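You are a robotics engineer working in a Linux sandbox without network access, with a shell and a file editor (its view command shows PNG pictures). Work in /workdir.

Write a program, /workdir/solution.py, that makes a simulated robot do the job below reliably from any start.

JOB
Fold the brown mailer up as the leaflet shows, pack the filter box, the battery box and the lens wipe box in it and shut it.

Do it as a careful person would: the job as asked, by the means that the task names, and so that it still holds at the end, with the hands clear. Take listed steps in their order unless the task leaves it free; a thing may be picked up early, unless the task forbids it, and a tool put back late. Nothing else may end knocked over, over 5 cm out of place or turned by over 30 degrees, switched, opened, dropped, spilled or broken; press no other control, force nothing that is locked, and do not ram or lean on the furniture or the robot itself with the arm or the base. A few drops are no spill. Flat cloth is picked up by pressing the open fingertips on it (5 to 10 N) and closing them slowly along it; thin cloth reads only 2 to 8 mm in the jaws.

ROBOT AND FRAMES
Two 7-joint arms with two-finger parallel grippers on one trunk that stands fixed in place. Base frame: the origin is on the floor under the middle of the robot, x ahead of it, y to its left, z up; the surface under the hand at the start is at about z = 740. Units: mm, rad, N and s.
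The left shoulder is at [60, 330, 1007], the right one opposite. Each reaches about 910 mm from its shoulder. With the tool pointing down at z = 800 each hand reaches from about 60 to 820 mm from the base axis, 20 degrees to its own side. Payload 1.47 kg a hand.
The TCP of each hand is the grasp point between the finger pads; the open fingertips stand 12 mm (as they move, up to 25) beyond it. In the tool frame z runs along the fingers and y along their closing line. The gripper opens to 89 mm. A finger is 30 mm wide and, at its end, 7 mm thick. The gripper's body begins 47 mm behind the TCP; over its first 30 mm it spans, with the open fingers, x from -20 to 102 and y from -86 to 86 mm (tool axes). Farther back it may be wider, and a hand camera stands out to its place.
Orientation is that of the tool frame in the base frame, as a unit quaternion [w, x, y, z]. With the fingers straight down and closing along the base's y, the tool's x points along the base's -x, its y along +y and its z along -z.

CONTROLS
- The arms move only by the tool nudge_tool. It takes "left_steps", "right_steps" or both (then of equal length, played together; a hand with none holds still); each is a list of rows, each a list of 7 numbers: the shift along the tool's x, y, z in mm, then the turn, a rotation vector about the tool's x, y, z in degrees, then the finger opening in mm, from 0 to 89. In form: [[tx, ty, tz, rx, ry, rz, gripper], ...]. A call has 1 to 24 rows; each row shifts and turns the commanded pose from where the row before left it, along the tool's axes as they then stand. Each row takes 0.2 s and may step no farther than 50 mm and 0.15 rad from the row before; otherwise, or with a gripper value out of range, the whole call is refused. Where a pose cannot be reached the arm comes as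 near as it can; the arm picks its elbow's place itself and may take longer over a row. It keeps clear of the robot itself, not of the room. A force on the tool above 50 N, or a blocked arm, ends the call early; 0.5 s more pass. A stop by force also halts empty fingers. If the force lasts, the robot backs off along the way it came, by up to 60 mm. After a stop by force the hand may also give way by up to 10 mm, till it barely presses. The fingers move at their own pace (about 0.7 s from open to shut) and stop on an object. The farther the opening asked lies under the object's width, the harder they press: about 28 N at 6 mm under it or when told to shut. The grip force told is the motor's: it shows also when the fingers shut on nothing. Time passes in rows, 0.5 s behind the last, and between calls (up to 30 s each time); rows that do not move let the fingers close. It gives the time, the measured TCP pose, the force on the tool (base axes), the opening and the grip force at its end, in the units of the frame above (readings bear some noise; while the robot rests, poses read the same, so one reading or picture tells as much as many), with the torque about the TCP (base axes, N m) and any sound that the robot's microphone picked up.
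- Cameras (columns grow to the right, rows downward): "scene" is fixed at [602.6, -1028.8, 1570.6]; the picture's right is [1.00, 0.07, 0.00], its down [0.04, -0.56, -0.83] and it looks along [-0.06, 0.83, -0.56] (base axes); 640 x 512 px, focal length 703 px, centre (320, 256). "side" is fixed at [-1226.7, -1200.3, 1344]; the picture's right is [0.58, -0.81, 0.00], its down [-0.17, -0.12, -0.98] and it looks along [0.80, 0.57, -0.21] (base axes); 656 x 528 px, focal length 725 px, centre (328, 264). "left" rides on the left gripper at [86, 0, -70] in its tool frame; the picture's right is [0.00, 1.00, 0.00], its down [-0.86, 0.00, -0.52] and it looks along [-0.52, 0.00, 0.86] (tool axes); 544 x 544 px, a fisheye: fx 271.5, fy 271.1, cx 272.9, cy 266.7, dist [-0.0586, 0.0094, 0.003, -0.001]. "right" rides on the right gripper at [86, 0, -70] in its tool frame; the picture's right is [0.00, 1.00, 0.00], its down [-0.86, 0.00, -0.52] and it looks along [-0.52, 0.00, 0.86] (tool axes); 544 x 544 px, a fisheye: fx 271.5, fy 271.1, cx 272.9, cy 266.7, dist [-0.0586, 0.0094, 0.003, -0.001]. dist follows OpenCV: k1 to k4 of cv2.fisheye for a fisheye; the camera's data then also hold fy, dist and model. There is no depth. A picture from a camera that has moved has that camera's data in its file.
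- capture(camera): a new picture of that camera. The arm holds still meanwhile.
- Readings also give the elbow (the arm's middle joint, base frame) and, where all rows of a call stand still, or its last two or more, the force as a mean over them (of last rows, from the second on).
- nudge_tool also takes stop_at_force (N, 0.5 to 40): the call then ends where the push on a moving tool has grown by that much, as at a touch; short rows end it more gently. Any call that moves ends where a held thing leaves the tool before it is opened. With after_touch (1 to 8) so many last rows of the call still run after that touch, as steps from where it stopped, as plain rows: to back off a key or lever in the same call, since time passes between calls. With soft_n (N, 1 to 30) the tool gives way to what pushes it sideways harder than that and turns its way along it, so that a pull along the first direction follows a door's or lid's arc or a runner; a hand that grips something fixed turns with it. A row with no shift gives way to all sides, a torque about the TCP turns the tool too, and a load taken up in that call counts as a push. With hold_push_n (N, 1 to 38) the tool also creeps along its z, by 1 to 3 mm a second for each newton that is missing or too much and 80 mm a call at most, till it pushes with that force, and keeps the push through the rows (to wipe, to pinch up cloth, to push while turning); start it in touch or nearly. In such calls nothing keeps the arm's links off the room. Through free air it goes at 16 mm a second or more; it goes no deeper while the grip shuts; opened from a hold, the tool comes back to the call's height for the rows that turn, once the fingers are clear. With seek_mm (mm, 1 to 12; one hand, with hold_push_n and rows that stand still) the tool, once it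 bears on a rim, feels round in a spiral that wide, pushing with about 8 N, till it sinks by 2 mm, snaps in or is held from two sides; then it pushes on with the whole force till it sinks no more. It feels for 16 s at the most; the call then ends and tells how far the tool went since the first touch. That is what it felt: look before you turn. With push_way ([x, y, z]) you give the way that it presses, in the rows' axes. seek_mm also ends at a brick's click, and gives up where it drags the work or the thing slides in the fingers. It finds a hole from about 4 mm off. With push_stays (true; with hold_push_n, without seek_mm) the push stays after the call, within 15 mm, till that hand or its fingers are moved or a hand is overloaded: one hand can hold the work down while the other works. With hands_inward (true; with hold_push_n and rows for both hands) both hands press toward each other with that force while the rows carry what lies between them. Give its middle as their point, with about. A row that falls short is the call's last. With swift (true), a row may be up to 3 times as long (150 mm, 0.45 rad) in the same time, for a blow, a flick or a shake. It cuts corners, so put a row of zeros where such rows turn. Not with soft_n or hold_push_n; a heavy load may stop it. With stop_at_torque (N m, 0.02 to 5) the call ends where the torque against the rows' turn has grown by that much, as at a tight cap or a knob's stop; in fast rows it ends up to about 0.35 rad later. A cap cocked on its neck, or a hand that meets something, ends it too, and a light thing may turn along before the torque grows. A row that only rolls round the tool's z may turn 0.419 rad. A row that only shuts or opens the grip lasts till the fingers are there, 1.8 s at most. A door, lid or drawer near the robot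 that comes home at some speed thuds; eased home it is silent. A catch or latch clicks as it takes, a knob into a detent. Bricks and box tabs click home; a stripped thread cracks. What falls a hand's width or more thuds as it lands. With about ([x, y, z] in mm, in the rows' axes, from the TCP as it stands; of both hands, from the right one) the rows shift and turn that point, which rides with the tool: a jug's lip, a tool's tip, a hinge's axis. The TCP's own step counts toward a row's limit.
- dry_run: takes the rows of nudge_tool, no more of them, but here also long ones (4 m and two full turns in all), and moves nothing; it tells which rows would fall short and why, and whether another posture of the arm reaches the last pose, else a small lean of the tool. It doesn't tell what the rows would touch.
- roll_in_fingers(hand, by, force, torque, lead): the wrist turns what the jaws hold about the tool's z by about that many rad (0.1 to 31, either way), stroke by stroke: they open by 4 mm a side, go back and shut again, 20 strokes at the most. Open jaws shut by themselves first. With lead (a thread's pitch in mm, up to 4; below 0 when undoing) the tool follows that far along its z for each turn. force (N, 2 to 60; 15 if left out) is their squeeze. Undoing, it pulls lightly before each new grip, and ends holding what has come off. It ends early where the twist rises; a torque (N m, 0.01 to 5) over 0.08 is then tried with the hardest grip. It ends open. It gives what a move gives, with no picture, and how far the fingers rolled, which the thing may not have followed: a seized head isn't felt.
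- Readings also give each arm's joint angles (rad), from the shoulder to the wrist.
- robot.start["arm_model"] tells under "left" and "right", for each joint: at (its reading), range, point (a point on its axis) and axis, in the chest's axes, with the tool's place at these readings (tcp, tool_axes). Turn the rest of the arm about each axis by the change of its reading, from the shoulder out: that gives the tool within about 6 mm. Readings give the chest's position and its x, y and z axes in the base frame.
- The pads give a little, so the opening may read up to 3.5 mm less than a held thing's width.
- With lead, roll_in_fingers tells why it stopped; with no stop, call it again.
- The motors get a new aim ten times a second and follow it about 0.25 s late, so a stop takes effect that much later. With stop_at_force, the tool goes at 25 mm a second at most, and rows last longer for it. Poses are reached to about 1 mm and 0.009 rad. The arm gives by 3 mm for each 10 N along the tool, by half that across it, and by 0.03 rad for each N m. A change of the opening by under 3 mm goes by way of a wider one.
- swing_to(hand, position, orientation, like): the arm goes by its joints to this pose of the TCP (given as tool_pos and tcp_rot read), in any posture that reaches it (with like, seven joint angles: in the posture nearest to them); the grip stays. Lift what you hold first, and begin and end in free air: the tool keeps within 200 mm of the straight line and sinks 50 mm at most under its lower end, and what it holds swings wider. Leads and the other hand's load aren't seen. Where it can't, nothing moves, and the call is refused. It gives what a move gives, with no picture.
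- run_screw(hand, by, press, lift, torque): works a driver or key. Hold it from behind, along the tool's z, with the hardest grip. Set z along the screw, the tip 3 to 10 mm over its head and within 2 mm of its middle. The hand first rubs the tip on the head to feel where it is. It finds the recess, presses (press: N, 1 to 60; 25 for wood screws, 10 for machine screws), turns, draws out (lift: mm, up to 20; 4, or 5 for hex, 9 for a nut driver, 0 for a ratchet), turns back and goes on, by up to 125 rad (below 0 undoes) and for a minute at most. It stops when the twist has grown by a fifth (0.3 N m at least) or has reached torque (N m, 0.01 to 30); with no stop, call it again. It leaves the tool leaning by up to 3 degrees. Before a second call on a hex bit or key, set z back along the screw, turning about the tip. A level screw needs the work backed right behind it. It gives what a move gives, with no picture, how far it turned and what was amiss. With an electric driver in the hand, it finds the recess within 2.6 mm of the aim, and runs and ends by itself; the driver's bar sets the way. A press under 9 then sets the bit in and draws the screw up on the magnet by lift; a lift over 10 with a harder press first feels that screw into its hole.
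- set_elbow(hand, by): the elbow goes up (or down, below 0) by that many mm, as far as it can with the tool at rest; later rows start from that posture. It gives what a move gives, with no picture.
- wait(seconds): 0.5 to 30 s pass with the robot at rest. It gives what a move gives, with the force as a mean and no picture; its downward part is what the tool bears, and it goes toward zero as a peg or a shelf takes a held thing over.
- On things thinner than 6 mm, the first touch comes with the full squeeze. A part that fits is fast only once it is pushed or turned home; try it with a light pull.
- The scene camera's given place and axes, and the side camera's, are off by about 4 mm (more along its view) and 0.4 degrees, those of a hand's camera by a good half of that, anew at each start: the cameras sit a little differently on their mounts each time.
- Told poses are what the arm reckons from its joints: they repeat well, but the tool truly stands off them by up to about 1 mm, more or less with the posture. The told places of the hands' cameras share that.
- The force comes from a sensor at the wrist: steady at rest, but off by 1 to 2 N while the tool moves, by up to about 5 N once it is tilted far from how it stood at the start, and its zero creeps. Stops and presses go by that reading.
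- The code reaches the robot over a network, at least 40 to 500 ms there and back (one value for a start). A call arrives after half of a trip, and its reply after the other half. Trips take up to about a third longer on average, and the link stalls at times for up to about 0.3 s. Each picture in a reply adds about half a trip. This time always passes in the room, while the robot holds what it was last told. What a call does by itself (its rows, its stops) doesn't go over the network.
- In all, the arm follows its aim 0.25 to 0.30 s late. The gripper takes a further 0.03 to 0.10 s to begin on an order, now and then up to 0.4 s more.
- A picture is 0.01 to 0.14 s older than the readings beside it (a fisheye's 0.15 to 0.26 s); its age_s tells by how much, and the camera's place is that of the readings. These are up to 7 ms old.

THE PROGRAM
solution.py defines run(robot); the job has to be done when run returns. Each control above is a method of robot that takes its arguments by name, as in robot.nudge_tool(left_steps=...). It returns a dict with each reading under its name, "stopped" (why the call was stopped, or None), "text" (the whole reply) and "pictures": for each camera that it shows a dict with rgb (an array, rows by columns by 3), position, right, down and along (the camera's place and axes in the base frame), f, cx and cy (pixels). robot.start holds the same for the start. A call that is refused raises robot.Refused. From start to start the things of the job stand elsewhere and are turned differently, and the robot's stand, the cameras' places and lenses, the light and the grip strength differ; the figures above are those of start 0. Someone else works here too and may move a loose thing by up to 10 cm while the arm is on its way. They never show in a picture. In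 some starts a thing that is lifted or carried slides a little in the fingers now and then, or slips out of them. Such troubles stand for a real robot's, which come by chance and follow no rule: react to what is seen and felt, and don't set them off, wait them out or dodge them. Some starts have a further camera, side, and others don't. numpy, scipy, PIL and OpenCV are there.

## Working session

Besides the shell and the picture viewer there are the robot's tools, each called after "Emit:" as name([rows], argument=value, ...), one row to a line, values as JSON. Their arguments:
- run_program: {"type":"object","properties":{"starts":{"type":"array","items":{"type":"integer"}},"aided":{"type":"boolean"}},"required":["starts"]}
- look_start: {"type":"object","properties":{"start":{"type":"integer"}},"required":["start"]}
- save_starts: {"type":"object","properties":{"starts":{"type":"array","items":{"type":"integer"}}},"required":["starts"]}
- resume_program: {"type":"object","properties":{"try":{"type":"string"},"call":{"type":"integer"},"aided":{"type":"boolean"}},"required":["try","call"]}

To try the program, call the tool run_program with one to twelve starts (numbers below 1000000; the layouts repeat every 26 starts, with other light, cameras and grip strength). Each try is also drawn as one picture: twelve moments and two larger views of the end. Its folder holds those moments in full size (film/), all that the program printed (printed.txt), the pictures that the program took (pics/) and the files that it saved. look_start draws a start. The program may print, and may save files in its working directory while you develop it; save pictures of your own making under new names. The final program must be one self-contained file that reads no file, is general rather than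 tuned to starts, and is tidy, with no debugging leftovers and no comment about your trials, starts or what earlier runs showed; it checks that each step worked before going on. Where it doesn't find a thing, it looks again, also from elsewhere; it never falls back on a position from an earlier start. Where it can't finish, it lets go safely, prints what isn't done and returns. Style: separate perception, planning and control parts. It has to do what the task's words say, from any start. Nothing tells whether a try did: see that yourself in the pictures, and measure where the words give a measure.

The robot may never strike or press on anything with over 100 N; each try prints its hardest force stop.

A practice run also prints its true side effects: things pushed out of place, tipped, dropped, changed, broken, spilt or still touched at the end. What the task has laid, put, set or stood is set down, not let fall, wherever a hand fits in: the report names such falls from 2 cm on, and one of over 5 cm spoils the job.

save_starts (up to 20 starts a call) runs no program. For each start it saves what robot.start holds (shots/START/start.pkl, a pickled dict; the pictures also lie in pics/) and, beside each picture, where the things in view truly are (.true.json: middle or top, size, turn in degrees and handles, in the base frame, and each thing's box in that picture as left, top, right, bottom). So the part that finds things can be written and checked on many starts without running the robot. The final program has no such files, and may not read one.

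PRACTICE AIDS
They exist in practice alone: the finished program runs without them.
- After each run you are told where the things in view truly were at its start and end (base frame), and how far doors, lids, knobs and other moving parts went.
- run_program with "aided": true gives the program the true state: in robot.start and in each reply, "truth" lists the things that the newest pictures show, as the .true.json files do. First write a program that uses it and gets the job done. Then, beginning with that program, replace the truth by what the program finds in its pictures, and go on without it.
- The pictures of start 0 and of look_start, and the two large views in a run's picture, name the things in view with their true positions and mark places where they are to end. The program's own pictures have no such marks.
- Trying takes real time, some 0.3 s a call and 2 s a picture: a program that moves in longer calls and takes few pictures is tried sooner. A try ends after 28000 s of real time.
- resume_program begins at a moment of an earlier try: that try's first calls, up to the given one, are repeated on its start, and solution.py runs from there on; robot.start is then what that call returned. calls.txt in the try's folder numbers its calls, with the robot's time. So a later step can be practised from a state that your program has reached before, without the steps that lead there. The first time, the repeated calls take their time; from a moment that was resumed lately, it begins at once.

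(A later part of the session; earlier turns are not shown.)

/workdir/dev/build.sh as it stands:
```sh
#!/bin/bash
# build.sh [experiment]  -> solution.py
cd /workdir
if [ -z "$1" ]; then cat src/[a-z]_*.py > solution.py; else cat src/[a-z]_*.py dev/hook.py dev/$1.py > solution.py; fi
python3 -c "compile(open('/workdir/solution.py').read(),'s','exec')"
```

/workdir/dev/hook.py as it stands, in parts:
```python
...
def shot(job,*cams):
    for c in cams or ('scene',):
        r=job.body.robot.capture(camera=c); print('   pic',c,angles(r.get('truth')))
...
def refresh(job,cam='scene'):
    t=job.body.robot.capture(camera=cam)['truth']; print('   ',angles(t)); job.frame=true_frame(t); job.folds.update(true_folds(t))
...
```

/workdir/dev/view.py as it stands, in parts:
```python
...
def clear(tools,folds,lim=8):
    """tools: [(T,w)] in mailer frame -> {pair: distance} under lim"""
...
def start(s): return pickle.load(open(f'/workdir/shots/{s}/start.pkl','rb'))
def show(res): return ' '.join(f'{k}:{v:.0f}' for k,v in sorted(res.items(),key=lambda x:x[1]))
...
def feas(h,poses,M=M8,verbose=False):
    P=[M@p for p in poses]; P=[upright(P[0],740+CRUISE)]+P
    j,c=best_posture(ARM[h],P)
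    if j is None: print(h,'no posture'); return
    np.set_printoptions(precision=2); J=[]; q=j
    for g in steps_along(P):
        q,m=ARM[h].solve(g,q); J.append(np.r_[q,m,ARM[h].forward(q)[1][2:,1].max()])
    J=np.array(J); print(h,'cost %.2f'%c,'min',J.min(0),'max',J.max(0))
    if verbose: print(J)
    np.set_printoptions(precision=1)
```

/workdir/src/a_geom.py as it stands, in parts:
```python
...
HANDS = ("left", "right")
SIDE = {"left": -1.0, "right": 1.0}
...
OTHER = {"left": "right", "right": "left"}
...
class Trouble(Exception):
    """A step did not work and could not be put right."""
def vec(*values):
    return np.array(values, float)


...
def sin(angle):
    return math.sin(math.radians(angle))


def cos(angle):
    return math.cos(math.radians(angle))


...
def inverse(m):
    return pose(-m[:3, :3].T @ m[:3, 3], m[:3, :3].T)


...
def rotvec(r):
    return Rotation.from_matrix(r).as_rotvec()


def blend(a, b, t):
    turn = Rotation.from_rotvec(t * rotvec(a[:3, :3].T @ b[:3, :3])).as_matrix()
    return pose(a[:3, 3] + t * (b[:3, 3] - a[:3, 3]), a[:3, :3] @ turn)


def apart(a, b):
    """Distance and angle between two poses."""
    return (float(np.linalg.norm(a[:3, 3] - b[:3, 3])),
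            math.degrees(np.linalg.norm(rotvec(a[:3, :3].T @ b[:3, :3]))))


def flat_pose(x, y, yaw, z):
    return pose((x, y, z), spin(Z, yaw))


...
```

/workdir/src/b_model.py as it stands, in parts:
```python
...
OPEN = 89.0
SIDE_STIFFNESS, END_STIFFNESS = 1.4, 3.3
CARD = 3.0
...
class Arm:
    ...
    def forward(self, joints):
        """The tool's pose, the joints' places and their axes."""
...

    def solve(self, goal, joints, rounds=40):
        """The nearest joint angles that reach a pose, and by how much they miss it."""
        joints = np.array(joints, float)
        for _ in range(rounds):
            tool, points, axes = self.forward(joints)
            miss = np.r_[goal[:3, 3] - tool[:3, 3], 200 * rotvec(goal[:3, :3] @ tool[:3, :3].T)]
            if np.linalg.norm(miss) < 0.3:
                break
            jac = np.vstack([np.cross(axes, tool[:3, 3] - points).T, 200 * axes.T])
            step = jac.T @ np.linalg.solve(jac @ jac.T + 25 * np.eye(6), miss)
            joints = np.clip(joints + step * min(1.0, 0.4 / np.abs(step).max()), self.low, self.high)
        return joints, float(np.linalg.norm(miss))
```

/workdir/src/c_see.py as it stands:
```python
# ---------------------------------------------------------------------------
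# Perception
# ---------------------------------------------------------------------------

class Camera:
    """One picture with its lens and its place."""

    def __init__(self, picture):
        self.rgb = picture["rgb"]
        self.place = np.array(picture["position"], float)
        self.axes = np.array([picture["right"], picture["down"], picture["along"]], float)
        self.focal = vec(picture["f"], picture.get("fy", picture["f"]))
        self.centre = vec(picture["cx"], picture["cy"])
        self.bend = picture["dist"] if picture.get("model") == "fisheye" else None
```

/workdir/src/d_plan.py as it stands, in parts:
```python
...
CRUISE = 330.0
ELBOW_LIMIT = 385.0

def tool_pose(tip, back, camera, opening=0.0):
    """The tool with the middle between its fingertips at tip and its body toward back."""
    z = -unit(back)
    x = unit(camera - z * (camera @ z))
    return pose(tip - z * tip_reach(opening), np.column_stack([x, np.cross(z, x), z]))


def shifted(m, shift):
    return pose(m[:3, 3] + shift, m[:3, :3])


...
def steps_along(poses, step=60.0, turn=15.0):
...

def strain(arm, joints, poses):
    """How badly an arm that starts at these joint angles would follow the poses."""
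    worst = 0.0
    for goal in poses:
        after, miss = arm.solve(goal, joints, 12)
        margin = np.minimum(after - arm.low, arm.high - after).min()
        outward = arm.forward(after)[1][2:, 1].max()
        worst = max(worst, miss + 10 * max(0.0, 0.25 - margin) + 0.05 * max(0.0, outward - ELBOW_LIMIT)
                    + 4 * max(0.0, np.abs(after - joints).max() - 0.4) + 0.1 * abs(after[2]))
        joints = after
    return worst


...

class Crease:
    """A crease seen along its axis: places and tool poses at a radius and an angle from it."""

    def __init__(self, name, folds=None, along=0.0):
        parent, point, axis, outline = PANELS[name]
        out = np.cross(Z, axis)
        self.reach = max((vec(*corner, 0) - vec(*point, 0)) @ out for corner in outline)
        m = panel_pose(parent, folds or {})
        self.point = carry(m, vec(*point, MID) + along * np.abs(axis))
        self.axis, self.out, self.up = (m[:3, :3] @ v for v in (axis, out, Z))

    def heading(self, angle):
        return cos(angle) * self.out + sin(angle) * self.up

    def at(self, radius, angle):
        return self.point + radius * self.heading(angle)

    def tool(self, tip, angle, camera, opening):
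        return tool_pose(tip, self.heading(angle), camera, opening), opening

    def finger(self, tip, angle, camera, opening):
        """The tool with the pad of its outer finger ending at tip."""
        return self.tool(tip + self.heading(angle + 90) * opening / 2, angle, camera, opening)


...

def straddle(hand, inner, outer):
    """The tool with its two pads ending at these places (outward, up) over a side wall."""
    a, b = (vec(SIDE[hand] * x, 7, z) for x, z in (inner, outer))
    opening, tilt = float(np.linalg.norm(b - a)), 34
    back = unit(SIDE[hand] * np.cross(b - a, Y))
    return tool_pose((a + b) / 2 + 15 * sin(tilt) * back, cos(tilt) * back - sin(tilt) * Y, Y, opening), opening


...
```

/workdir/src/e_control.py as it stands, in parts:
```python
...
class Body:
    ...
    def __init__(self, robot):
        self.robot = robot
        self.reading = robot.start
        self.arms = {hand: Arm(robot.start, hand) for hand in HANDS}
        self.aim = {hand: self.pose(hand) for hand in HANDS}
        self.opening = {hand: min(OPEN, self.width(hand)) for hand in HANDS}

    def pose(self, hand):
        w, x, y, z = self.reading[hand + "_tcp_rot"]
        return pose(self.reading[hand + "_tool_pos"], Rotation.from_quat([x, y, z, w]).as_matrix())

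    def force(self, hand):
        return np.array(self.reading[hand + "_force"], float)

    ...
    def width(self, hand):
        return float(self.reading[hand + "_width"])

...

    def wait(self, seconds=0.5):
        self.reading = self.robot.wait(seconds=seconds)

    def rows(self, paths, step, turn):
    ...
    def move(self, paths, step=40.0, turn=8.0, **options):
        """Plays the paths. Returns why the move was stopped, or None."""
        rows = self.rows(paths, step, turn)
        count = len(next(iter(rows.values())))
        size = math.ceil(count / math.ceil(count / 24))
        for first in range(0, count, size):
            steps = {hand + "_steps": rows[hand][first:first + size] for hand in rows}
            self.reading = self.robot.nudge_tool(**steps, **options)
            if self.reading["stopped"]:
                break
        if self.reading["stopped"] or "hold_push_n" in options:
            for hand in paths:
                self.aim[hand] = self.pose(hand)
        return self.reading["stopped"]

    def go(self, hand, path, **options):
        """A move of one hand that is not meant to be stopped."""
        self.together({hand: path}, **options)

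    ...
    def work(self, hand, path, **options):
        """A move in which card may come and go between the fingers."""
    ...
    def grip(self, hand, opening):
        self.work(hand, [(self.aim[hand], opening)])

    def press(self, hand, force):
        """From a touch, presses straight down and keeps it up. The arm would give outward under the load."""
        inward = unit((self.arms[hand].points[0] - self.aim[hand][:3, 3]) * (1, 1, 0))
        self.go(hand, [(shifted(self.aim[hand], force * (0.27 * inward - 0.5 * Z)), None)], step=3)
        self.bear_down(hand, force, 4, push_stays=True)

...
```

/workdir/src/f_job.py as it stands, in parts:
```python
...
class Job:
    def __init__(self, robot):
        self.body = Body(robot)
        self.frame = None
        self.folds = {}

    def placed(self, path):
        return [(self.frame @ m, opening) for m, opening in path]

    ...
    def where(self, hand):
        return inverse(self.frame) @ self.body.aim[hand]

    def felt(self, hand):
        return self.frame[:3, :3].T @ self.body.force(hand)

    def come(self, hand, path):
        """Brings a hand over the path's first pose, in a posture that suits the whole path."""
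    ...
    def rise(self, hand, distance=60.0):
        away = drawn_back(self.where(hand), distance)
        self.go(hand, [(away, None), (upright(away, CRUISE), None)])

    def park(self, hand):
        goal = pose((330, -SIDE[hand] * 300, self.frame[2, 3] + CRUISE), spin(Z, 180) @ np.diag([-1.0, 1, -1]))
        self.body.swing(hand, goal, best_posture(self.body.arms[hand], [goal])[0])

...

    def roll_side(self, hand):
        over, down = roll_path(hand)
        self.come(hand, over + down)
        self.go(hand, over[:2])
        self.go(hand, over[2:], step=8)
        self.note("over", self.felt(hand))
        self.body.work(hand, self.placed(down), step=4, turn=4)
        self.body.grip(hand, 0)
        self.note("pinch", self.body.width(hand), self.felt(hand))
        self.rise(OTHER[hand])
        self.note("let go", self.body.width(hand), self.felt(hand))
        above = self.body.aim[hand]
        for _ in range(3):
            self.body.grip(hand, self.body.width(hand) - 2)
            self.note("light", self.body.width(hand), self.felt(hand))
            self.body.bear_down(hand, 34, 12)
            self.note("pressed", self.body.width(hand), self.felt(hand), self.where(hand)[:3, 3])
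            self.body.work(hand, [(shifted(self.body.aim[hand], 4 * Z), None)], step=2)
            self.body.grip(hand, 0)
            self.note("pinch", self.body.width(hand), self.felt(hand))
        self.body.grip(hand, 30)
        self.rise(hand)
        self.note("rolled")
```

Emit:
resume_program(try="038_start8", call=157, aided=true)

```text
start 8: the program ran to its end; ended at 371 s after 27 calls; force stops 0; side effects: spares box left front ear is still touched; spares box left back ear is still touched; spares box right side is still touched; spares box right roll is still touched; spares box right inner is still touched; picture: runs/045_start8/film.png
truly, at the start (base frame, mm): brown mailer middle [519.0, -3.0, 741.0], turned -88.0 degrees; filter box middle [422.0, 283.0, 748.0], turned 164.0 degrees; brown mailer inside top [523.0, -2.0, 743.0], turned -88.0 degrees; battery box middle [412.0, -294.0, 751.0], turned -157.0 degrees; lens wipe box middle [686.0, -254.0, 749.0], turned 56.0 degrees; brown mailer right inner wall middle [526.0, -202.0, 741.0], turned to 0.0 degrees (shut 90.0, open 0.0); brown mailer right wall top middle [525.0, -167.0, 741.0], turned to 0.0 degrees (shut 90.0, open 0.0); brown mailer right front ear middle [432.0, -128.0, 741.0], turned to -0.0 degrees (shut 90.0, open 0.0); brown mailer right outer wall middle [524.0, -133.0, 741.0], turned to 0.0 degrees (shut 90.0, open 0.0); brown mailer right back ear middle [615.0, -122.0, 741.0], turned to 0.0 degrees (shut 90.0, open 0.0); brown mailer left front ear middle [423.0, 116.0, 741.0], turned to -0.0 degrees (shut 90.0, open 0.0); brown mailer front wall middle [426.0, -6.0, 741.0], turned to 0.0 degrees (shut 90.0, open 0.0); brown mailer left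 outer wall middle [515.0, 127.0, 741.0], turned to 0.0 degrees (shut 90.0, open 0.0); brown mailer left wall top middle [513.0, 162.0, 741.0], turned to 0.0 degrees (shut 90.0, open 0.0); brown mailer left inner wall middle [512.0, 196.0, 741.0], turned to 0.0 degrees (shut 90.0, open 0.0); brown mailer right lid wing middle [708.0, -106.0, 741.0], turned to 0.0 degrees (shut 90.0, open 0.0)
truly, at the end (base frame, mm): brown mailer middle [521.0, -10.0, 741.0], turned -83.0 degrees; filter box middle [422.0, 283.0, 748.0], turned 164.0 degrees; brown mailer inside top [524.0, -9.0, 743.0], turned -83.0 degrees; battery box middle [412.0, -294.0, 751.0], turned -157.0 degrees; lens wipe box middle [686.0, -254.0, 749.0], turned 56.0 degrees; brown mailer right inner wall middle [532.0, -101.0, 774.0], turned to 91.3 degrees (shut 90.0, open 0.0); brown mailer right outer wall middle [533.0, -108.0, 773.0], turned to 89.6 degrees (shut 90.0, open 0.0); brown mailer right front ear middle [499.0, -108.0, 771.0], turned to 89.6 degrees (shut 90.0, open 0.0); brown mailer right wall top middle [532.0, -104.0, 805.0], turned to 89.1 degrees (shut 90.0, open 0.0); brown mailer left front ear middle [473.0, 88.0, 771.0], turned to 73.0 degrees (shut 90.0, open 0.0); brown mailer left back ear middle [542.0, 96.0, 771.0], turned to 75.0 degrees (shut 90.0, open 0.0); brown mailer left outer wall middle [504.0, 119.0, 742.0], turned to 0.3 degrees (shut 90.0, open 0.0); brown mailer left lid wing middle [567.0, 107.0, 865.0], turned to 0.1 degrees (shut 90.0, open 0.0); brown mailer left wall top middle [500.0, 154.0, 742.0], turned to 0.1 degrees (shut 90.0, open 0.0); brown mailer front wall middle [460.0, -17.0, 773.0], turned to 91.1 degrees (shut 90.0, open 0.0); brown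 mailer right lid wing middle [595.0, -112.0, 865.0], turned to -1.5 degrees (shut 90.0, open 0.0)
truly, parts that move: brown mailer right inner wall turns from 90 (shut) to 0 (open) degrees: 0 at the start, 0 to 124.8 on the way, 91.3 at the end; brown mailer right wall top turns from 90 (shut) to 0 (open) degrees: 0 at the start, 0 to 89.1 on the way, 89.1 at the end; brown mailer right front ear turns from 90 (shut) to 0 (open) degrees: -0 at the start, -0 to 90.1 on the way, 89.6 at the end; brown mailer right outer wall turns from 90 (shut) to 0 (open) degrees: 0 at the start, 0 to 90.5 on the way, 89.6 at the end; brown mailer right back ear turns from 90 (shut) to 0 (open) degrees: 0 at the start, 0 to 0 on the way, 0 at the end; brown mailer left front ear turns from 90 (shut) to 0 (open) degrees: -0 at the start, -0 to 80.1 on the way, 73 at the end; brown mailer front wall turns from 90 (shut) to 0 (open) degrees: 0 at the start, 0 to 91.4 on the way, 91.1 at the end; brown mailer left outer wall turns from 90 (shut) to 0 (open) degrees: 0 at the start, 0 to 0.5 on the way, 0.3 at the end
=79 Lfe=80 Rfe=90 Rin=121 Rlidw=-2 Rout=90 Rtop=58 f=91 ~521,-11,742_y-83
344.5 open 14.9 3.2 [1.5 0.1 1. ] [ 91.9 -11.4  50.3] L 12.4 29.7 65.8 | Rin=125 Rtop=46 ~521,-11,741_y-83
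345.4 left up 14.9 3.0 [1.7 0.2 1.1] [ 91.9 -11.4  50.2] L 11.2 29.7 66.1 | Lbe=78 Rtop=47
346.4 left up 14.9 2.6 [1.9 0.5 1.5] [ 91.9 -11.3  50.2] L 8.0 29.0 66.2 |
347.4 left up 14.9 2.3 [ 1.9 -0.   1.7] [ 91.9 -11.3  50.2] L 6.6 29.0 66.3 | Lfe=79
348.4 left up 14.9 2.3 [2.1 0.2 1.7] [ 91.9 -11.3  50.2] L 5.6 28.7 66.7 | Lbe=77 Lfe=78
349.4 left up 14.9 2.1 [2.4 0.3 1.7] [ 91.9 -11.3  50.2] L 4.3 28.7 67.0 | Lfe=77
350.4 left up 14.9 2.6 [2.  0.3 1.3] [ 91.9 -11.3  50.1] L 2.7 28.4 68.1 | Rin=124
351.4 left up 14.9 2.3 [2.  0.5 1.4] [ 91.8 -11.3  50.1] L 3.2 28.1 69.7 | Lbe=76 Lfe=76
352.3 left up 14.9 2.1 [1.9 0.3 1.3] [ 91.8 -11.3  50.1] L 2.3 28.1 70.3 | Lfe=75
353.3 left up 14.9 2.3 [ 1.7 -0.2  1.5] [ 91.8 -11.2  50.1] L 3.2 27.7 72.3 | Lbe=75 Lfe=74 ~521,-10,741_y-83
354.3 left up 14.9 2.6 [1.4 0.2 1.3] [ 91.8 -11.2  50.1] L 3.1 27.7 73.3 | Lbe=74 Lfe=73
355.1 light 10.9 13.3 [ 2.1  0.6 -0.6] [ 93.6 -10.9  50.4] L 3.0 27.7 73.3 | Rin=125 Rtop=52 ~521,-10,742_y-83
356.7 down 9.2 10.6 [ 4.6 -1.9 10.6] [ 94.4 -10.2  46.5] L 3.4 27.7 73.6 | Lbe=75 Rin=121 Rtop=58 ~521,-10,741_y-83
357.8 down 9.6 10.6 [ 4.5 -0.1 10.2] [94.4 -9.9 44.6] L 3.0 27.7 73.6 | Rin=120 Rtop=60
358.8 down 9.6 10.5 [ 3.8  0.3 11.4] [94.5 -9.6 42.9] L 3.8 27.7 73.6 |
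359.7 down 9.6 10.0 [ 4.2  2.1 11.1] [94.4 -9.8 41.3] L 3.4 27.7 73.6 | Rin=119
360.7 down 9.6 10.3 [ 3.4  0.4 15.9] [94.4 -9.8 40.8] L 3.1 27.7 73.6 |
361.7 down 9.6 10.1 [ 3.1  1.1 21.2] [94.4 -9.8 40.4] L 3.0 27.7 73.6 | Rtop=61
362.7 down 9.6 10.5 [ 3.6 -0.  25.5] [94.4 -9.8 39.4] L 3.1 27.7 73.7 | Rin=113 Rtop=67
363.7 down 9.6 11.3 [ 2.7  2.1 27.3] [94.4 -9.8 38.6] L 3.4 27.7 73.8 | Rin=106 Rtop=74
   >> heard: click, click
364.7 down 9.9 11.4 [ 3.3  1.1 30.8] [94.5 -9.9 37.9] L 3.7 27.7 73.8 | Rin=100 Rtop=80
365.6 down 9.9 11.2 [ 4.   1.4 35.1] [94.5 -9.9 37.7] L 3.5 27.7 73.8 | Rin=99 Rtop=81
366.6 down 9.9 11.1 [ 4.8  0.7 39.4] [ 94.3 -10.1  37.1] L 4.0 27.7 74.0 | Rin=95 Rtop=86
367.6 down 9.9 11.3 [ 4.9  1.9 41.7] [ 94.3 -10.1  37. ] L 3.7 27.7 74.0 | Rin=94 Rtop=87
371.2 wait 9.9 11.0 [ 5.   2.3 41.2] [ 94.3 -10.1  36.6] L 3.6 27.7 74.0 | Rin=91 Rtop=89
   pic scene Lbe=75 Lfe=73 Rfe=90 Rin=91 Rlidw=-2 Rout=90 Rtop=89 f=91 ~521,-10,741 y-83
   pic right Lbe=75 Lfe=73 Rfe=90 Rin=91 Rlidw=-2 Rout=90 Rtop=89 f=91 ~521,-10,741 y-83
```

```bash
cd /workdir
tail -8 runs/045_start8/calls.txt | tr '\n' ';'
cat > dev/x2.py <<'EOF'
def run(robot):
    job=Job(robot); job.frame=flat_pose(521,-10,-83,740); b=job.body
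    b.opening['left']=28; b.opening['right']=6.5; h='right'
    print([k for k in robot.start if not k.startswith(('left','right'))], robot.start.get('heard'))
    def n(t): job.note(t,b.width(h),job.felt(h),(inverse(job.frame)@b.pose(h))[:3,3])
    try:
        n('start')
        b.work(h,[(shifted(b.aim[h],16*Z),None)],step=2); n('unload')
        b.grip(h,30); n('open')
        b.wait(3); n('wait')
        job.rise(h); n('risen'); job.rise('left'); n('left risen'); job.park('left'); job.park('right')
        refresh(job)
        b.wait(20); refresh(job)
    except Trouble as e: print('TROUBLE',e); shot(job)
EOF
dev/build.sh x2; grep -n "" runs/045_start8/calls.txt | sed -n 176,180p
```

```text
177 363.7 s nudge_tool;178 364.7 s nudge_tool;179 365.6 s nudge_tool;180 366.6 s nudge_tool;181 367.6 s nudge_tool;182 371.2 s wait;183 371.2 s capture;184 371.3 s capture;176:176 362.7 s nudge_tool
177:177 363.7 s nudge_tool
178:178 364.7 s nudge_tool
179:179 365.6 s nudge_tool
180:180 366.6 s nudge_tool
```

Emit:
resume_program(try="045_start8", call=178, aided=true)

```text
start 8: the program ran to its end; ended at 406 s after 10 calls; force stops 0; side effects: none; picture: runs/046_start8/film.png
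truly, at the start (base frame, mm): brown mailer middle [519.0, -3.0, 741.0], turned -88.0 degrees; filter box middle [422.0, 283.0, 748.0], turned 164.0 degrees; brown mailer inside top [523.0, -2.0, 743.0], turned -88.0 degrees; battery box middle [412.0, -294.0, 751.0], turned -157.0 degrees; lens wipe box middle [686.0, -254.0, 749.0], turned 56.0 degrees; brown mailer right inner wall middle [526.0, -202.0, 741.0], turned to 0.0 degrees (shut 90.0, open 0.0); brown mailer right wall top middle [525.0, -167.0, 741.0], turned to 0.0 degrees (shut 90.0, open 0.0); brown mailer right front ear middle [432.0, -128.0, 741.0], turned to -0.0 degrees (shut 90.0, open 0.0); brown mailer right outer wall middle [524.0, -133.0, 741.0], turned to 0.0 degrees (shut 90.0, open 0.0); brown mailer right back ear middle [615.0, -122.0, 741.0], turned to 0.0 degrees (shut 90.0, open 0.0); brown mailer left front ear middle [423.0, 116.0, 741.0], turned to -0.0 degrees (shut 90.0, open 0.0); brown mailer front wall middle [426.0, -6.0, 741.0], turned to 0.0 degrees (shut 90.0, open 0.0); brown mailer left outer wall middle [515.0, 127.0, 741.0], turned to 0.0 degrees (shut 90.0, open 0.0); brown mailer left wall top middle [513.0, 162.0, 741.0], turned to 0.0 degrees (shut 90.0, open 0.0); brown mailer left inner wall middle [512.0, 196.0, 741.0], turned to 0.0 degrees (shut 90.0, open 0.0); brown mailer right lid wing middle [708.0, -106.0, 741.0], turned to 0.0 degrees (shut 90.0, open 0.0)
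truly, at the end (base frame, mm): brown mailer middle [518.0, -11.0, 741.0], turned -84.0 degrees; filter box middle [422.0, 283.0, 748.0], turned 164.0 degrees; brown mailer inside top [522.0, -11.0, 743.0], turned -84.0 degrees; battery box middle [412.0, -294.0, 751.0], turned -157.0 degrees; lens wipe box middle [686.0, -254.0, 749.0], turned 56.0 degrees; brown mailer left lid wing middle [566.0, 105.0, 865.0], turned to -0.5 degrees (shut 90.0, open 0.0); brown mailer right lid wing middle [591.0, -115.0, 865.0], turned to -1.5 degrees (shut 90.0, open 0.0); brown mailer right wall top middle [528.0, -106.0, 805.0], turned to 79.1 degrees (shut 90.0, open 0.0); brown mailer left inner wall middle [496.0, 187.0, 742.0], turned to 0.0 degrees (shut 90.0, open 0.0); brown mailer right front ear middle [495.0, -110.0, 771.0], turned to 89.6 degrees (shut 90.0, open 0.0); brown mailer left front ear middle [472.0, 88.0, 771.0], turned to 71.3 degrees (shut 90.0, open 0.0); brown mailer left wall top middle [500.0, 153.0, 742.0], turned to 0.1 degrees (shut 90.0, open 0.0); brown mailer tuck flap middle [579.0, -5.0, 952.0], turned to -0.0 degrees (shut 90.0, open 0.0); brown mailer right outer wall middle [528.0, -109.0, 773.0], turned to 89.7 degrees (shut 90.0, open 0.0); brown mailer right inner wall middle [528.0, -102.0, 775.0], turned to 100.1 degrees (shut 90.0, open 0.0); brown mailer left outer wall middle [504.0, 118.0, 742.0], turned to 0.3 degrees (shut 90.0, open 0.0)
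truly, parts that move: brown mailer right inner wall turns from 90 (shut) to 0 (open) degrees: 0 at the start, 0 to 124.8 on the way, 100.1 at the end; brown mailer right wall top turns from 90 (shut) to 0 (open) degrees: 0 at the start, 0 to 80.3 on the way, 79.1 at the end; brown mailer right front ear turns from 90 (shut) to 0 (open) degrees: -0 at the start, -0 to 90.1 on the way, 89.6 at the end; brown mailer right outer wall turns from 90 (shut) to 0 (open) degrees: 0 at the start, 0 to 90.5 on the way, 89.7 at the end; brown mailer right back ear turns from 90 (shut) to 0 (open) degrees: 0 at the start, 0 to 0 on the way, 0 at the end; brown mailer left front ear turns from 90 (shut) to 0 (open) degrees: -0 at the start, -0 to 80.1 on the way, 71.3 at the end; brown mailer front wall turns from 90 (shut) to 0 (open) degrees: 0 at the start, 0 to 91.4 on the way, 91.1 at the end; brown mailer left outer wall turns from 90 (shut) to 0 (open) degrees: 0 at the start, 0 to 0.5 on the way, 0.3 at the end
['stopped', 'text', 'time', 'chest position', 'chest axes', 'heard', 'truth', 'pictures', 'arm_model'] click, click
364.7 start 9.9 [ 3.3  1.1 30.8] [94.9 -9.8 37.9] | Lbe=75 Lfe=73 Rfe=90 Rin=100 Rlidw=-2 Rout=90 Rtop=80 f=91 ~521,-10,741_y-83
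366.9 unload 9.6 [0.9 4.1 2.2] [ 95.6 -13.8  37.8] | Lbe=74 ~518,-11,741_y-84
368.4 open 30.0 [0.7 1.4 2. ] [ 95.8 -14.6  38.2] | Rtop=79
372.0 wait 30.0 [0.7 1.4 2.1] [ 95.8 -14.6  38.2] |
374.5 risen 30.0 [-0.6 -0.2  0. ] [ 93.7 -46.4 312.3] | Lfe=72 b=91 lid=-1 ~518,-11,742_y-84
376.6 left risen 30.0 [-0.3  0.5  0.1] [ 94.2 -46.  312.8] | Lbe=73 Lfe=71 ~518,-11,741_y-84
    Lfe=71 Rfe=90 Rin=100 Rlidw=-2 Rout=90 Rtop=79 ~518,-11,741 y-84
    Lfe=71 Rfe=90 Rin=100 Rlidw=-2 Rout=90 Rtop=79 ~518,-11,741 y-84
```

```bash
cd /workdir
python3 - <<'EOF'
p='src/d_plan.py'; s=open(p).read()
i=s.index('def straddle')
s=s[:i]+'''def straddle(hand, inner, outer, height, tilt=34.0):
    """The tool over a side wall, its pads this far out and their lowest corners this high.

    It leans to the front, so that its camera clears the lid and its palm can press on the wall."""
    tip = vec(SIDE[hand] * (inner + outer) / 2, 7, height + 15 * sin(tilt))
    return tool_pose(tip, vec(0, -sin(tilt), cos(tilt)), Y, outer - inner), outer - inner


def roll_path(hand):
    """One finger pushes the inner wall over, the other backs the outer wall, and they close on both."""
    over = [(228, 288, 135, 10), (228, 288, 85, 10), (190, 250, 85, 22), (150, 210, 85, 34), (100, 160, 88), (62, 125, 86),
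            (55, 125, 73), (55.5, 120, 65), (57, 110, 58), (60, 101, 51), (64, 100, 45)]
    down = [(68, 100, 40), (72, 100, 35), (76, 100, 30), (80, 100, 26), (85, 100, 24), (90, 100, 23)]
    return [straddle(hand, *stop) for stop in over], [straddle(hand, *stop) for stop in down]
'''
s=s.replace("""+ 4 * max(0.0, np.abs(after - joints).max() - 0.4) + 0.1 * abs(after[2]))""",
"""+ 4 * max(0.0, np.abs(after - joints).max() - 0.4) + 0.1 * abs(after[2])
                    + 6 * max(0.0, 0.55 - abs(after[5])))""")
open(p,'w').write(s)
EOF
cat > /tmp/t3.py <<'EOF'
exec(open('/workdir/dev/view.py').read())
for x,y in((516,-9),(545,-9),(545,-100),(480,-50)):
  for h in HANDS:
    o,d=roll_path(h); print(x,y,end=' '); feas(h,[m for m,_ in o+d]+[straddle(h,90,100,9)[0]],flat_pose(x,y,-90,740))
F={'front':91,'back':91,'right front ear':90,'right back ear':90,'left front ear':82,'left back ear':82}
o,d=roll_path('right')
for p in o+d+[straddle('right',90,100,9)]:
    r=clear([p],{**F,'right outer':90,'right top':60,'right inner':120},lim=10)
    print(p[0][:3,3],show({k:v for k,v in r.items() if not any(w in k for w in('right outer','right top','right inner','right front ear','right back ear'))}))
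EOF
python3 /tmp/t3.py
```

```text
516 -9 left cost 3.43 min [  1.25  -0.16  -1.42   1.79  -0.49  -0.14   0.04   0.   184.44] max [  1.75   0.52  -0.95   2.62   0.2    1.39   1.04   0.28 374.27]
516 -9 right cost 4.70 min [   1.2    -0.18   -1.44    1.8    -1.01   -0.17    0.01    0.   -267.04] max [  1.64   0.52  -1.01   2.57   0.19   1.39   1.37   0.27 -89.54]
545 -9 left cost 3.41 min [  1.21   0.04  -1.25   1.68   0.03  -0.11  -0.13   0.   176.6 ] max [  1.66   0.56  -0.73   2.53   0.54   1.41   0.3    0.29 318.05]
545 -9 right cost 3.30 min [   0.82    0.01   -1.15    1.69   -0.42   -0.15    0.01    0.   -267.01] max [  1.49   0.52  -0.68   2.56   0.18   1.4    0.92   0.2  -89.5 ]
545 -100 left cost 2.01 min [ -0.41   0.13   0.41   1.58  -1.44   0.36   0.43   0.   291.43] max [  0.27   0.52   0.8    2.27  -0.13   1.43   1.85   0.24 358.66]
545 -100 right cost 2.83 min [   0.69   -0.01   -1.03    1.71   -0.     -0.3    -0.25    0.   -331.77] max [   1.46    0.37   -0.46    2.65    0.47    1.4     0.11    0.23 -180.52]
480 -50 left cost 3.47 min [ -1.41  -0.56   0.93   1.88  -0.1   -0.07   0.08   0.   175.65] max [ -0.74  -0.     2.17   2.68   0.27   1.4    0.81   0.23 329.37]
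480 -50 right cost 3.29 min [  -1.69   -0.38    0.86    1.94    0.2    -0.29   -0.22    0.   -295.3 ] max [  -0.87   -0.12    2.37    2.8     0.65    1.41    0.22    0.22 -130.58]
[258.    3.4 158.1] 
[258.    3.4 108.1] 
[220.   -0.8 109.9] 
[180.   -4.6 110.7] 
[130.   -4.6 113.7] 
[ 93.5  -4.3 111.1] 
[90.  -3.3 96.7] 0cam-tuck:9
[87.8 -4.1 89.8] 
[83.5 -5.4 84.7] 
[80.5 -6.3 79.1] 
[82.  -6.6 73.5] 
[84.  -6.7 68.7] 
[86.  -6.9 63.9] 
[88.  -6.9 59. ] 
[90.  -7.  55.1] 
[92.5 -7.  53.1] 
[95.  -6.9 52. ] 
[95.  -6.9 38. ] 0fin-1-floor:6 0fin1-floor:7 0body-front:7
```

```bash
cd /workdir && cat > /tmp/t4.py <<'EOF'
exec(open('/workdir/dev/view.py').read())
np.set_printoptions(precision=2)
A=ARM['right']
q0=np.array([0.45,0.48,0.31,2.04,2.08,-0.48,-1.58]); q1=np.array([0.87,0.45,-0.11,2.3,1.35,-0.33,-0.7])
T0=A.forward(q0)[0]; T1=A.forward(q1)[0]
print(T0[:3,3],T1[:3,3],apart(T0,T1))
q=q0
for i in range(1,21): q,m=A.solve(blend(T0,T1,i/20),q)
print(q, A.forward(q)[1][3], A.forward(q0)[1][3], A.forward(q1)[1][3])
print(A.points, A.axes)
EOF
python3 /tmp/t4.py
```

```text
[ 507.65 -105.91  797.47] [ 520.76 -103.61  789.12] (15.709157266839236, 7.267923288385179)
[ 0.78  0.45 -0.01  2.29  1.38 -0.36 -0.75] [ 184.79 -207.41 1247.84] [ 214.82 -237.37 1243.77] [ 176.91 -200.35 1248.1 ]
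[[  60.13 -329.98 1007.  ]
 [  60.13 -329.98 1007.  ]
 [  60.   -503.38 1243.2 ]
 [ 106.89 -484.36 1257.1 ]
 [ 403.32 -296.14 1251.9 ]
 [ 403.32 -296.14 1251.9 ]
 [ 462.2  -247.82 1155.  ]] [[ 0.    0.    1.  ]
 [-1.    0.    0.  ]
 [-0.   -0.59  0.81]
 [-0.45  0.72  0.53]
 [ 0.76  0.62 -0.2 ]
 [-0.63  0.77  0.  ]
 [-0.    0.   -1.  ]]
```

```bash
cd /workdir && python3 - <<'EOF'
p='src/d_plan.py'; s=open(p).read()
i=s.index('def strain'); j=s.index('class Crease')
s=s[:i]+'''def strain(arm, joints, poses, enough=math.inf):
    """How badly an arm that starts at these joint angles would follow the poses."""
    worst = 0.0
    for goal in poses:
        after, miss = arm.solve(goal, joints, 12)
        margin = np.minimum(after - arm.low, arm.high - after).min()
        links = arm.forward(after)[1][2:]
        worst = max(worst, miss + 10 * max(0.0, 0.3 - margin)
                    + 0.05 * max(0.0, links[:, 1].max() - ELBOW_LIMIT)
                    + 0.02 * max(0.0, ELBOW_HEIGHT - links[1, 2])
                    + 4 * max(0.0, np.abs(after - joints).max() - 0.4)
                    + 5 * max(0.0, 0.6 - abs(after[5])) + 2 * max(0.0, 0.3 - after[1])
                    + 0.2 * abs(after[2]) + 0.2 * max(0.0, abs(after[4]) - 1.5))
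        if worst >= enough:
            break
        joints = after
    return worst


def best_posture(arm, poses):
    """Joint angles at the first pose from which the arm follows the rest best, and their strain."""
    poses, tried, best, cost = steps_along(poses), [], None, math.inf
    away = poses[0][:3, 3] - arm.points[0]
    for twist in (0.0, -0.5, 0.5, -1.0, 1.0):
        for wrist in ((0.0, 1.3), (1.5, -0.8), (-1.5, -0.8)):
            for roll in (-2.0, 0.0, 2.0):
                seed = [math.atan2(away[1], away[0]) - twist, 0.5, twist, 1.9, *wrist, roll]
                joints, miss = arm.solve(poses[0], seed, 25)
                if miss < 1.0 and all(np.abs(joints - known).max() > 0.15 for known in tried):
                    tried.append(joints)
                    effort = strain(arm, joints, poses, cost)
                    if effort < cost:
                        best, cost = joints, effort
    return best, cost


'''+s[j:]
s=s.replace("ELBOW_LIMIT = 385.0","ELBOW_LIMIT, ELBOW_HEIGHT = 385.0, 1100.0")
open(p,'w').write(s)
EOF
cat > /tmp/t3.py <<'EOF'
exec(open('/workdir/dev/view.py').read())
import time
for x,y in((516,-9),(545,-9),(545,-100),(545,-50)):
  for h in HANDS:
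    t=time.time()
    o,d=roll_path(h); print(x,y,end=' '); feas(h,[m for m,_ in o+d]+[straddle(h,90,100,9)[0]],flat_pose(x,y,-90,740))
print(time.time()-t)
EOF
python3 /tmp/t3.py
```

```text
516 -9 left cost 3.22 min [  1.31  -0.18  -1.39   1.79  -0.25  -0.14   0.01   0.   184.47] max [  1.78   0.52  -0.92   2.64   0.24   1.39   0.87   0.17 379.59]
516 -9 right cost 3.18 min [   1.41    0.3    -1.86    1.79    0.42   -0.15   -0.36    0.   -208.5 ] max [  1.9    0.59  -0.65   2.58   1.2    1.48  -0.13   0.24 -77.05]
545 -9 left cost 3.03 min [  1.36   0.35  -1.61   1.67   0.38  -0.07  -0.27   0.   158.24] max [  1.74   0.63  -0.72   2.48   0.97   1.47  -0.     0.18 249.08]
545 -9 right cost 3.16 min [   0.9     0.01   -1.14    1.69   -0.25   -0.15   -0.02    0.   -267.02] max [  1.53   0.52  -0.76   2.57   0.22   1.4    0.78   0.17 -89.49]
545 -100 left cost 1.71 min [ -0.69   0.2    0.59   1.58  -1.51   0.41   0.5    0.   312.08] max [  0.12   0.56   1.12   2.25  -0.22   1.45   1.87   0.22 384.61]
545 -100 right cost 2.80 min [   0.68   -0.01   -1.03    1.71   -0.     -0.3    -0.25    0.   -331.74] max [   1.46    0.37   -0.46    2.65    0.47    1.4     0.1     0.23 -180.52]
545 -50 left cost 2.59 min [ -1.06   0.21   0.69   1.64  -1.61   0.33   0.43   0.   342.38] max [ -0.09   0.52   1.42   2.33  -0.25   1.45   1.89   0.26 405.14]
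545 -50 right cost 3.00 min [   0.8    -0.01   -1.15    1.71   -0.13   -0.22   -0.12    0.   -308.  ] max [   1.53    0.46   -0.75    2.62    0.23    1.4     0.59    0.25 -130.46]
0.25594353675842285
```

```bash
cd /workdir && python3 - <<'EOF'
p='src/b_model.py'; s=open(p).read()
i=s.index('    def solve(self')
s=s[:i]+'''    def reach(self, joints):
        """The tool's pose, the joints' places, and how the joints move the tool."""
        tool, points, axes = self.forward(joints)
        return tool, points, np.vstack([np.cross(axes, tool[:3, 3] - points).T, LEVER * axes.T])

    def solve(self, goal, joints, rounds=40):
        """The nearest joint angles that reach a pose, and by how much they miss it."""
        joints = np.array(joints, float)
        for _ in range(rounds):
            tool, _, jac = self.reach(joints)
            miss = np.r_[goal[:3, 3] - tool[:3, 3], LEVER * rotvec(goal[:3, :3] @ tool[:3, :3].T)]
            if np.linalg.norm(miss) < 0.3:
                break
            step = jac.T @ np.linalg.solve(jac @ jac.T + 25 * np.eye(6), miss)
            joints = np.clip(joints + step * min(1.0, 0.4 / np.abs(step).max()), self.low, self.high)
        return joints, float(np.linalg.norm(miss))

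'''
s=s.replace("SIDE_STIFFNESS, END_STIFFNESS = 1.4, 3.3","LEVER = 200.0")
open(p,'w').write(s)
p='src/d_plan.py'; s=open(p).read()
s=s.replace("links = arm.forward(after)[1][2:]","_, links, jac = arm.reach(after)")
s=s.replace("links[:, 1].max()","links[2:, 1].max()").replace("links[1, 2]","links[3, 2]")
s=s.replace("+ 5 * max(0.0, 0.6 - abs(after[5])) + 2 * max(0.0, 0.3 - after[1])","+ 0.08 * max(0.0, NIMBLE - np.linalg.svd(jac, compute_uv=False)[-1])")
s=s.replace("ELBOW_LIMIT, ELBOW_HEIGHT = 385.0, 1100.0","ELBOW_LIMIT, ELBOW_HEIGHT, NIMBLE = 385.0, 1100.0, 60.0")
open(p,'w').write(s)
p='dev/view.py'; s=open(p).read()
s=s.replace("J.append(np.r_[q,m,ARM[h].forward(q)[1][2:,1].max()])","J.append(np.r_[q,np.linalg.svd(ARM[h].reach(q)[2],compute_uv=False)[-1],ARM[h].forward(q)[1][2:,1].max()])")
open(p,'w').write(s)
EOF
cat >> /tmp/t3.py <<'EOF'
A=ARM['right']
for q in ([0.45,0.48,0.31,2.04,2.08,-0.48,-1.58],[0.87,0.45,-0.11,2.3,1.35,-0.33,-0.7],[3.093, -0.36, -2.67, 2.173, 3.058, 0.038, -2.69],[0.5,0.3,0,2.1,0,1.0,0],[0.5,0,0,2.1,0,1.0,0],[0.5,0.05,0,2.3,0,0.1,0]):
    print(np.linalg.svd(A.reach(np.array(q))[2],compute_uv=False))
EOF
python3 /tmp/t3.py
```

```text
516 -9 left cost 2.18 min [ -1.68  -0.53   1.26   1.79   0.27  -0.13  -0.11  38.05 182.34] max [ -1.22  -0.22   2.35   2.63   0.51   1.43   0.35  59.61 266.58]
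516 -9 right cost 3.40 min [  -1.76   -0.49    1.2     1.8     0.11   -0.17   -0.11   22.63 -265.31] max [ -1.17  -0.13   2.3    2.67   0.32   1.41   0.55  60.02 -89.47]
545 -9 left cost 1.92 min [  1.11   0.03  -1.08   1.68   0.01  -0.12  -0.06  38.62 180.37] max [  1.62   0.55  -0.76   2.55   0.33   1.41   0.49  63.04 322.44]
545 -9 right cost 2.34 min [   1.16    0.01   -1.17    1.69   -0.     -0.15   -0.15   33.7  -267.07] max [  1.63   0.52  -0.7    2.56   0.48   1.41   0.3   62.72 -89.5 ]
545 -100 left cost 0.77 min [  1.2    0.16  -1.04   1.58   0.13   0.05   0.11  54.89 140.54] max [  1.65   0.7   -0.81   2.38   0.35   1.44   0.65  77.06 284.02]
545 -100 right cost 3.95 min [   0.68   -0.01   -1.03    1.71   -0.     -0.3    -0.25   13.03 -331.74] max [   1.46    0.37   -0.46    2.65    0.47    1.4     0.1    69.54 -180.52]
545 -50 left cost 1.36 min [  1.15   0.08  -1.07   1.64   0.05  -0.04   0.03  45.5  162.42] max [  1.63   0.61  -0.79   2.48   0.32   1.42   0.6   68.22 308.39]
545 -50 right cost 2.84 min [   0.8    -0.01   -1.15    1.71   -0.13   -0.22   -0.12   27.48 -308.  ] max [   1.53    0.46   -0.75    2.62    0.23    1.4     0.59   68.74 -130.46]
0.2782158851623535
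[844.2 779.8 305.3 260.7 104.8  31.7]
[873.3 788.  287.4 216.1 124.3  12.1]
[856.4 783.8 304.3 222.5  94.5  33.5]
[793.6 713.9 279.1 273.  119.   95.7]
[793.6 740.4 276.  273.  108.4  95.7]
[916.2 876.8 264.8 219.5  98.4  22.8]
```

```bash
cd /workdir && cat > /tmp/t3.py <<'EOF'
exec(open('/workdir/dev/view.py').read())
def st(hand, inner, outer, height, tilt=26):
    tip = vec(SIDE[hand] * (inner + outer) / 2, 7, height + 15 * sin(tilt))
    return tool_pose(tip, vec(0, -sin(tilt), cos(tilt)), -Y, outer - inner), outer - inner
def rp(h):
    over = [(228, 288, 135, 0), (228, 288, 85, 0), (190, 250, 85, 0), (150, 210, 85, 0), (100, 160, 88,10), (62, 125, 86,20),
            (55, 125, 73), (55.5, 120, 65), (57, 110, 58), (60, 101, 51), (64, 100, 45),(90,100,23),(90,100,8)]
    return [st(h,*s) for s in over]
for x,y in((516,-9),(545,-9),(545,-50),(545,-100)):
  for h in HANDS:
    print(x,y,end=' '); feas(h,[m for m,_ in rp(h)],flat_pose(x,y,-90,740))
F={'front':91,'back':91,'right front ear':90,'right back ear':90,'left front ear':82,'left back ear':82}
for p in rp('right'):
    r=clear([p],{**F,'right outer':90,'right top':60,'right inner':120},lim=14)
    print(p[0][:3,3],show({k:v for k,v in r.items() if not any(w in k for w in('right outer','right top','right inner','right front ear','right back ear'))}))
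EOF
python3 /tmp/t3.py
```

```text
516 -9 left cost 1.81 min [ 1.47  0.77 -1.87  1.73  0.73  0.7   2.61 72.43 82.39] max [  1.96   1.16  -1.34   2.26   1.55   1.66   2.89  95.26 249.16]
516 -9 right cost 0.45 min [  -1.25    0.72    1.23    1.74   -1.63    0.8    -2.45   76.08 -267.01] max [ -0.7    0.92   1.87   2.3   -0.71   1.65  -1.48  93.8  -89.49]
545 -9 left cost 1.69 min [ 1.37  0.77 -1.77  1.61  0.76  0.71  2.61 71.77 72.23] max [  1.85   1.17  -1.32   2.17   1.53   1.68   2.88  93.79 249.23]
545 -9 right cost 0.57 min [  -1.14    0.77    1.22    1.62   -1.64    0.85   -2.47   71.87 -267.  ] max [ -0.68   0.97   1.78   2.21  -0.75   1.67  -1.55  93.   -89.49]
545 -50 left cost 0.89 min [ -0.59   0.15   0.45   1.63  -1.19   0.43  -2.81  53.76 316.25] max [  0.11   0.47   0.9    2.12  -0.12   1.42  -1.6   85.82 383.52]
545 -50 right cost 0.59 min [  -1.23    0.79    1.28    1.64   -1.69    0.84   -2.54   73.85 -308.  ] max [  -0.84    0.99    1.8     2.27   -0.77    1.69   -1.6    94.26 -130.5 ]
545 -100 left cost 0.55 min [ -0.02   0.16   0.09   1.57  -0.9    0.38  -2.76  53.38 258.92] max [  0.54   0.49   0.39   2.03  -0.06   1.43  -1.72  87.59 331.31]
545 -100 right cost 0.51 min [   1.17    0.79   -1.8     1.63    0.77    0.74    2.38   73.37 -139.01] max [  1.78   1.12  -1.36   2.33   1.69   1.69   2.58  96.42 -57.04]
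[258.    7.  155.8] 
[258.    7.  105.8] 
[220.    7.  105.8] 
[180.    7.  105.8] 
[130.    3.4 111.1] 
[ 93.5   0.1 110.1] 
[90.  -1.1 96.2] 
[87.8 -1.7 89.4] 
[83.5 -2.7 84.5] 
[80.5 -3.4 79. ] 
[82.  -3.6 73.4] 
[95.  -3.9 51.9] 
[95.  -3.9 36.9] 0fin1-floor:5 0fin-1-floor:5 0body-front:9
```

```bash
cd /workdir && python3 - <<'EOF'
p='src/d_plan.py'; s=open(p).read()
i=s.index('def straddle')
s=s[:i]+'''def straddle(hand, inner, outer, height, tilt=30.0):
    """The tool over a side wall, its pads this far out and their lowest corners this high.

    It leans to the front, so that its palm can press on the wall."""
    tip = vec(SIDE[hand] * (inner + outer) / 2, 12, height + 15 * sin(tilt))
    return tool_pose(tip, vec(0, -sin(tilt), cos(tilt)), -Y, outer - inner), outer - inner


def roll_path(hand):
    """One finger pushes the inner wall over, the other backs the outer wall, and they close on both."""
    over = [(228, 288, 135, 0), (228, 288, 85, 0), (150, 210, 85, 0), (100, 160, 88, 10), (62, 125, 86, 20),
            (55, 125, 73), (55.5, 120, 65), (57, 110, 58), (60, 101, 51), (64, 100, 45)]
    down = [(68, 100, 40), (72, 100, 35), (76, 100, 30), (80, 100, 26), (85, 100, 24), (90, 100, 23)]
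    return [straddle(hand, *stop) for stop in over], [straddle(hand, *stop) for stop in down]
'''
open(p,'w').write(s)

p='src/e_control.py'; s=open(p).read()
s=s.replace("""        self.reading = robot.start
""","""        self.reading = robot.start
        self.clicks = 0
""")
s=s.replace("""    def wait(self, seconds=0.5):
        self.reading = self.robot.wait(seconds=seconds)
""","""    def take(self, reading):
        self.reading = reading
        self.clicks += str(reading.get("heard") or "").count("click")

    def wait(self, seconds=0.5):
        self.take(self.robot.wait(seconds=seconds))
""")
s=s.replace("self.reading = self.robot.nudge_tool(**steps, **options)","self.take(self.robot.nudge_tool(**steps, **options))")
s=s.replace("""    def press(self, hand, force):""","""    def settle(self, hand):
        \"\"\"Lets the tool give way until it sits square on what it grips.\"\"\"
        self.move({hand: [(self.aim[hand], None)] * 10}, soft_n=3)
        self.aim[hand] = self.pose(hand)

    def load(self, hand, force, free, floor):
        \"\"\"Steps straight down until the tool bears this much more than when free, or gets as low as floor.\"\"\"
        for _ in range(24):
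            push = self.force(hand) - free
            if push[2] > force - 1.5 or self.pose(hand)[2, 3] < floor:
                break
            step = 0.35 * push * (1, 1, 0) - min(4.0, 0.5 * (force - push[2])) * Z
            self.work(hand, [(shifted(self.aim[hand], step), None)], step=2)
            self.job.note("load", self.width(hand), self.force(hand) - free, self.pose(hand)[2, 3] - 740)

    def press(self, hand, force):""")
open(p,'w').write(s)

p='src/f_job.py'; s=open(p).read()
s=s.replace("        self.frame = None\n","        self.frame = None\n        self.body.job = self\n")
i=s.index('    def roll_side')
s=s[:i]+'''    def roll_side(self, hand):
        body = self.body
        over, down = roll_path(hand)
        self.come(hand, over + down)
        self.go(hand, over[:2])
        for stop in over[2:]:
            self.go(hand, [stop], step=8, turn=4)
            self.note("over", self.felt(hand), np.round(body.joints(hand) * 10))
        free, clicks = body.force(hand), body.clicks
        body.work(OTHER[hand], [(shifted(body.aim[OTHER[hand]], self.ease * Z), None)], step=2)
        self.note("eased", self.felt(OTHER[hand]))
        for stop in down:
            body.work(hand, self.placed([stop]), step=4, turn=4)
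            self.note("down", body.width(hand), self.felt(hand))
        body.grip(hand, 0)
        self.note("pinch", body.width(hand), self.felt(hand))
        body.settle(hand)
        self.note("soft", body.width(hand), self.felt(hand), self.where(hand)[:3, 3])
        above = body.aim[hand]
        body.grip(hand, 6.5)
        body.load(hand, 39, free, (self.frame @ straddle(hand, 90, 100, 4)[0])[2, 3])
        body.wait(3)
        self.note("pressed", body.clicks - clicks, self.felt(hand))
        body.work(hand, [(shifted(above, -8 * Z), None)], step=3)
        self.note("unloaded", self.felt(hand))
        if body.clicks == clicks:
            raise Trouble("no click")
        body.grip(hand, 30)
        self.rise(hand)
        self.note("rolled")
'''
open(p,'w').write(s)
EOF
cat > dev/x2.py <<'EOF'
def run(robot):
    job=Job(robot); job.frame=flat_pose(516.2,-9.2,-86.2,740); b=job.body
    b.opening['left']=28; job.ease=7
    try:
        job.roll_side('right')
        job.rise('left'); job.park('right'); job.park('left')
        refresh(job)
    except Trouble as e: print('TROUBLE',e); shot(job,'scene','right','left')
EOF
dev/build.sh x2
```

```text
(no output)
```

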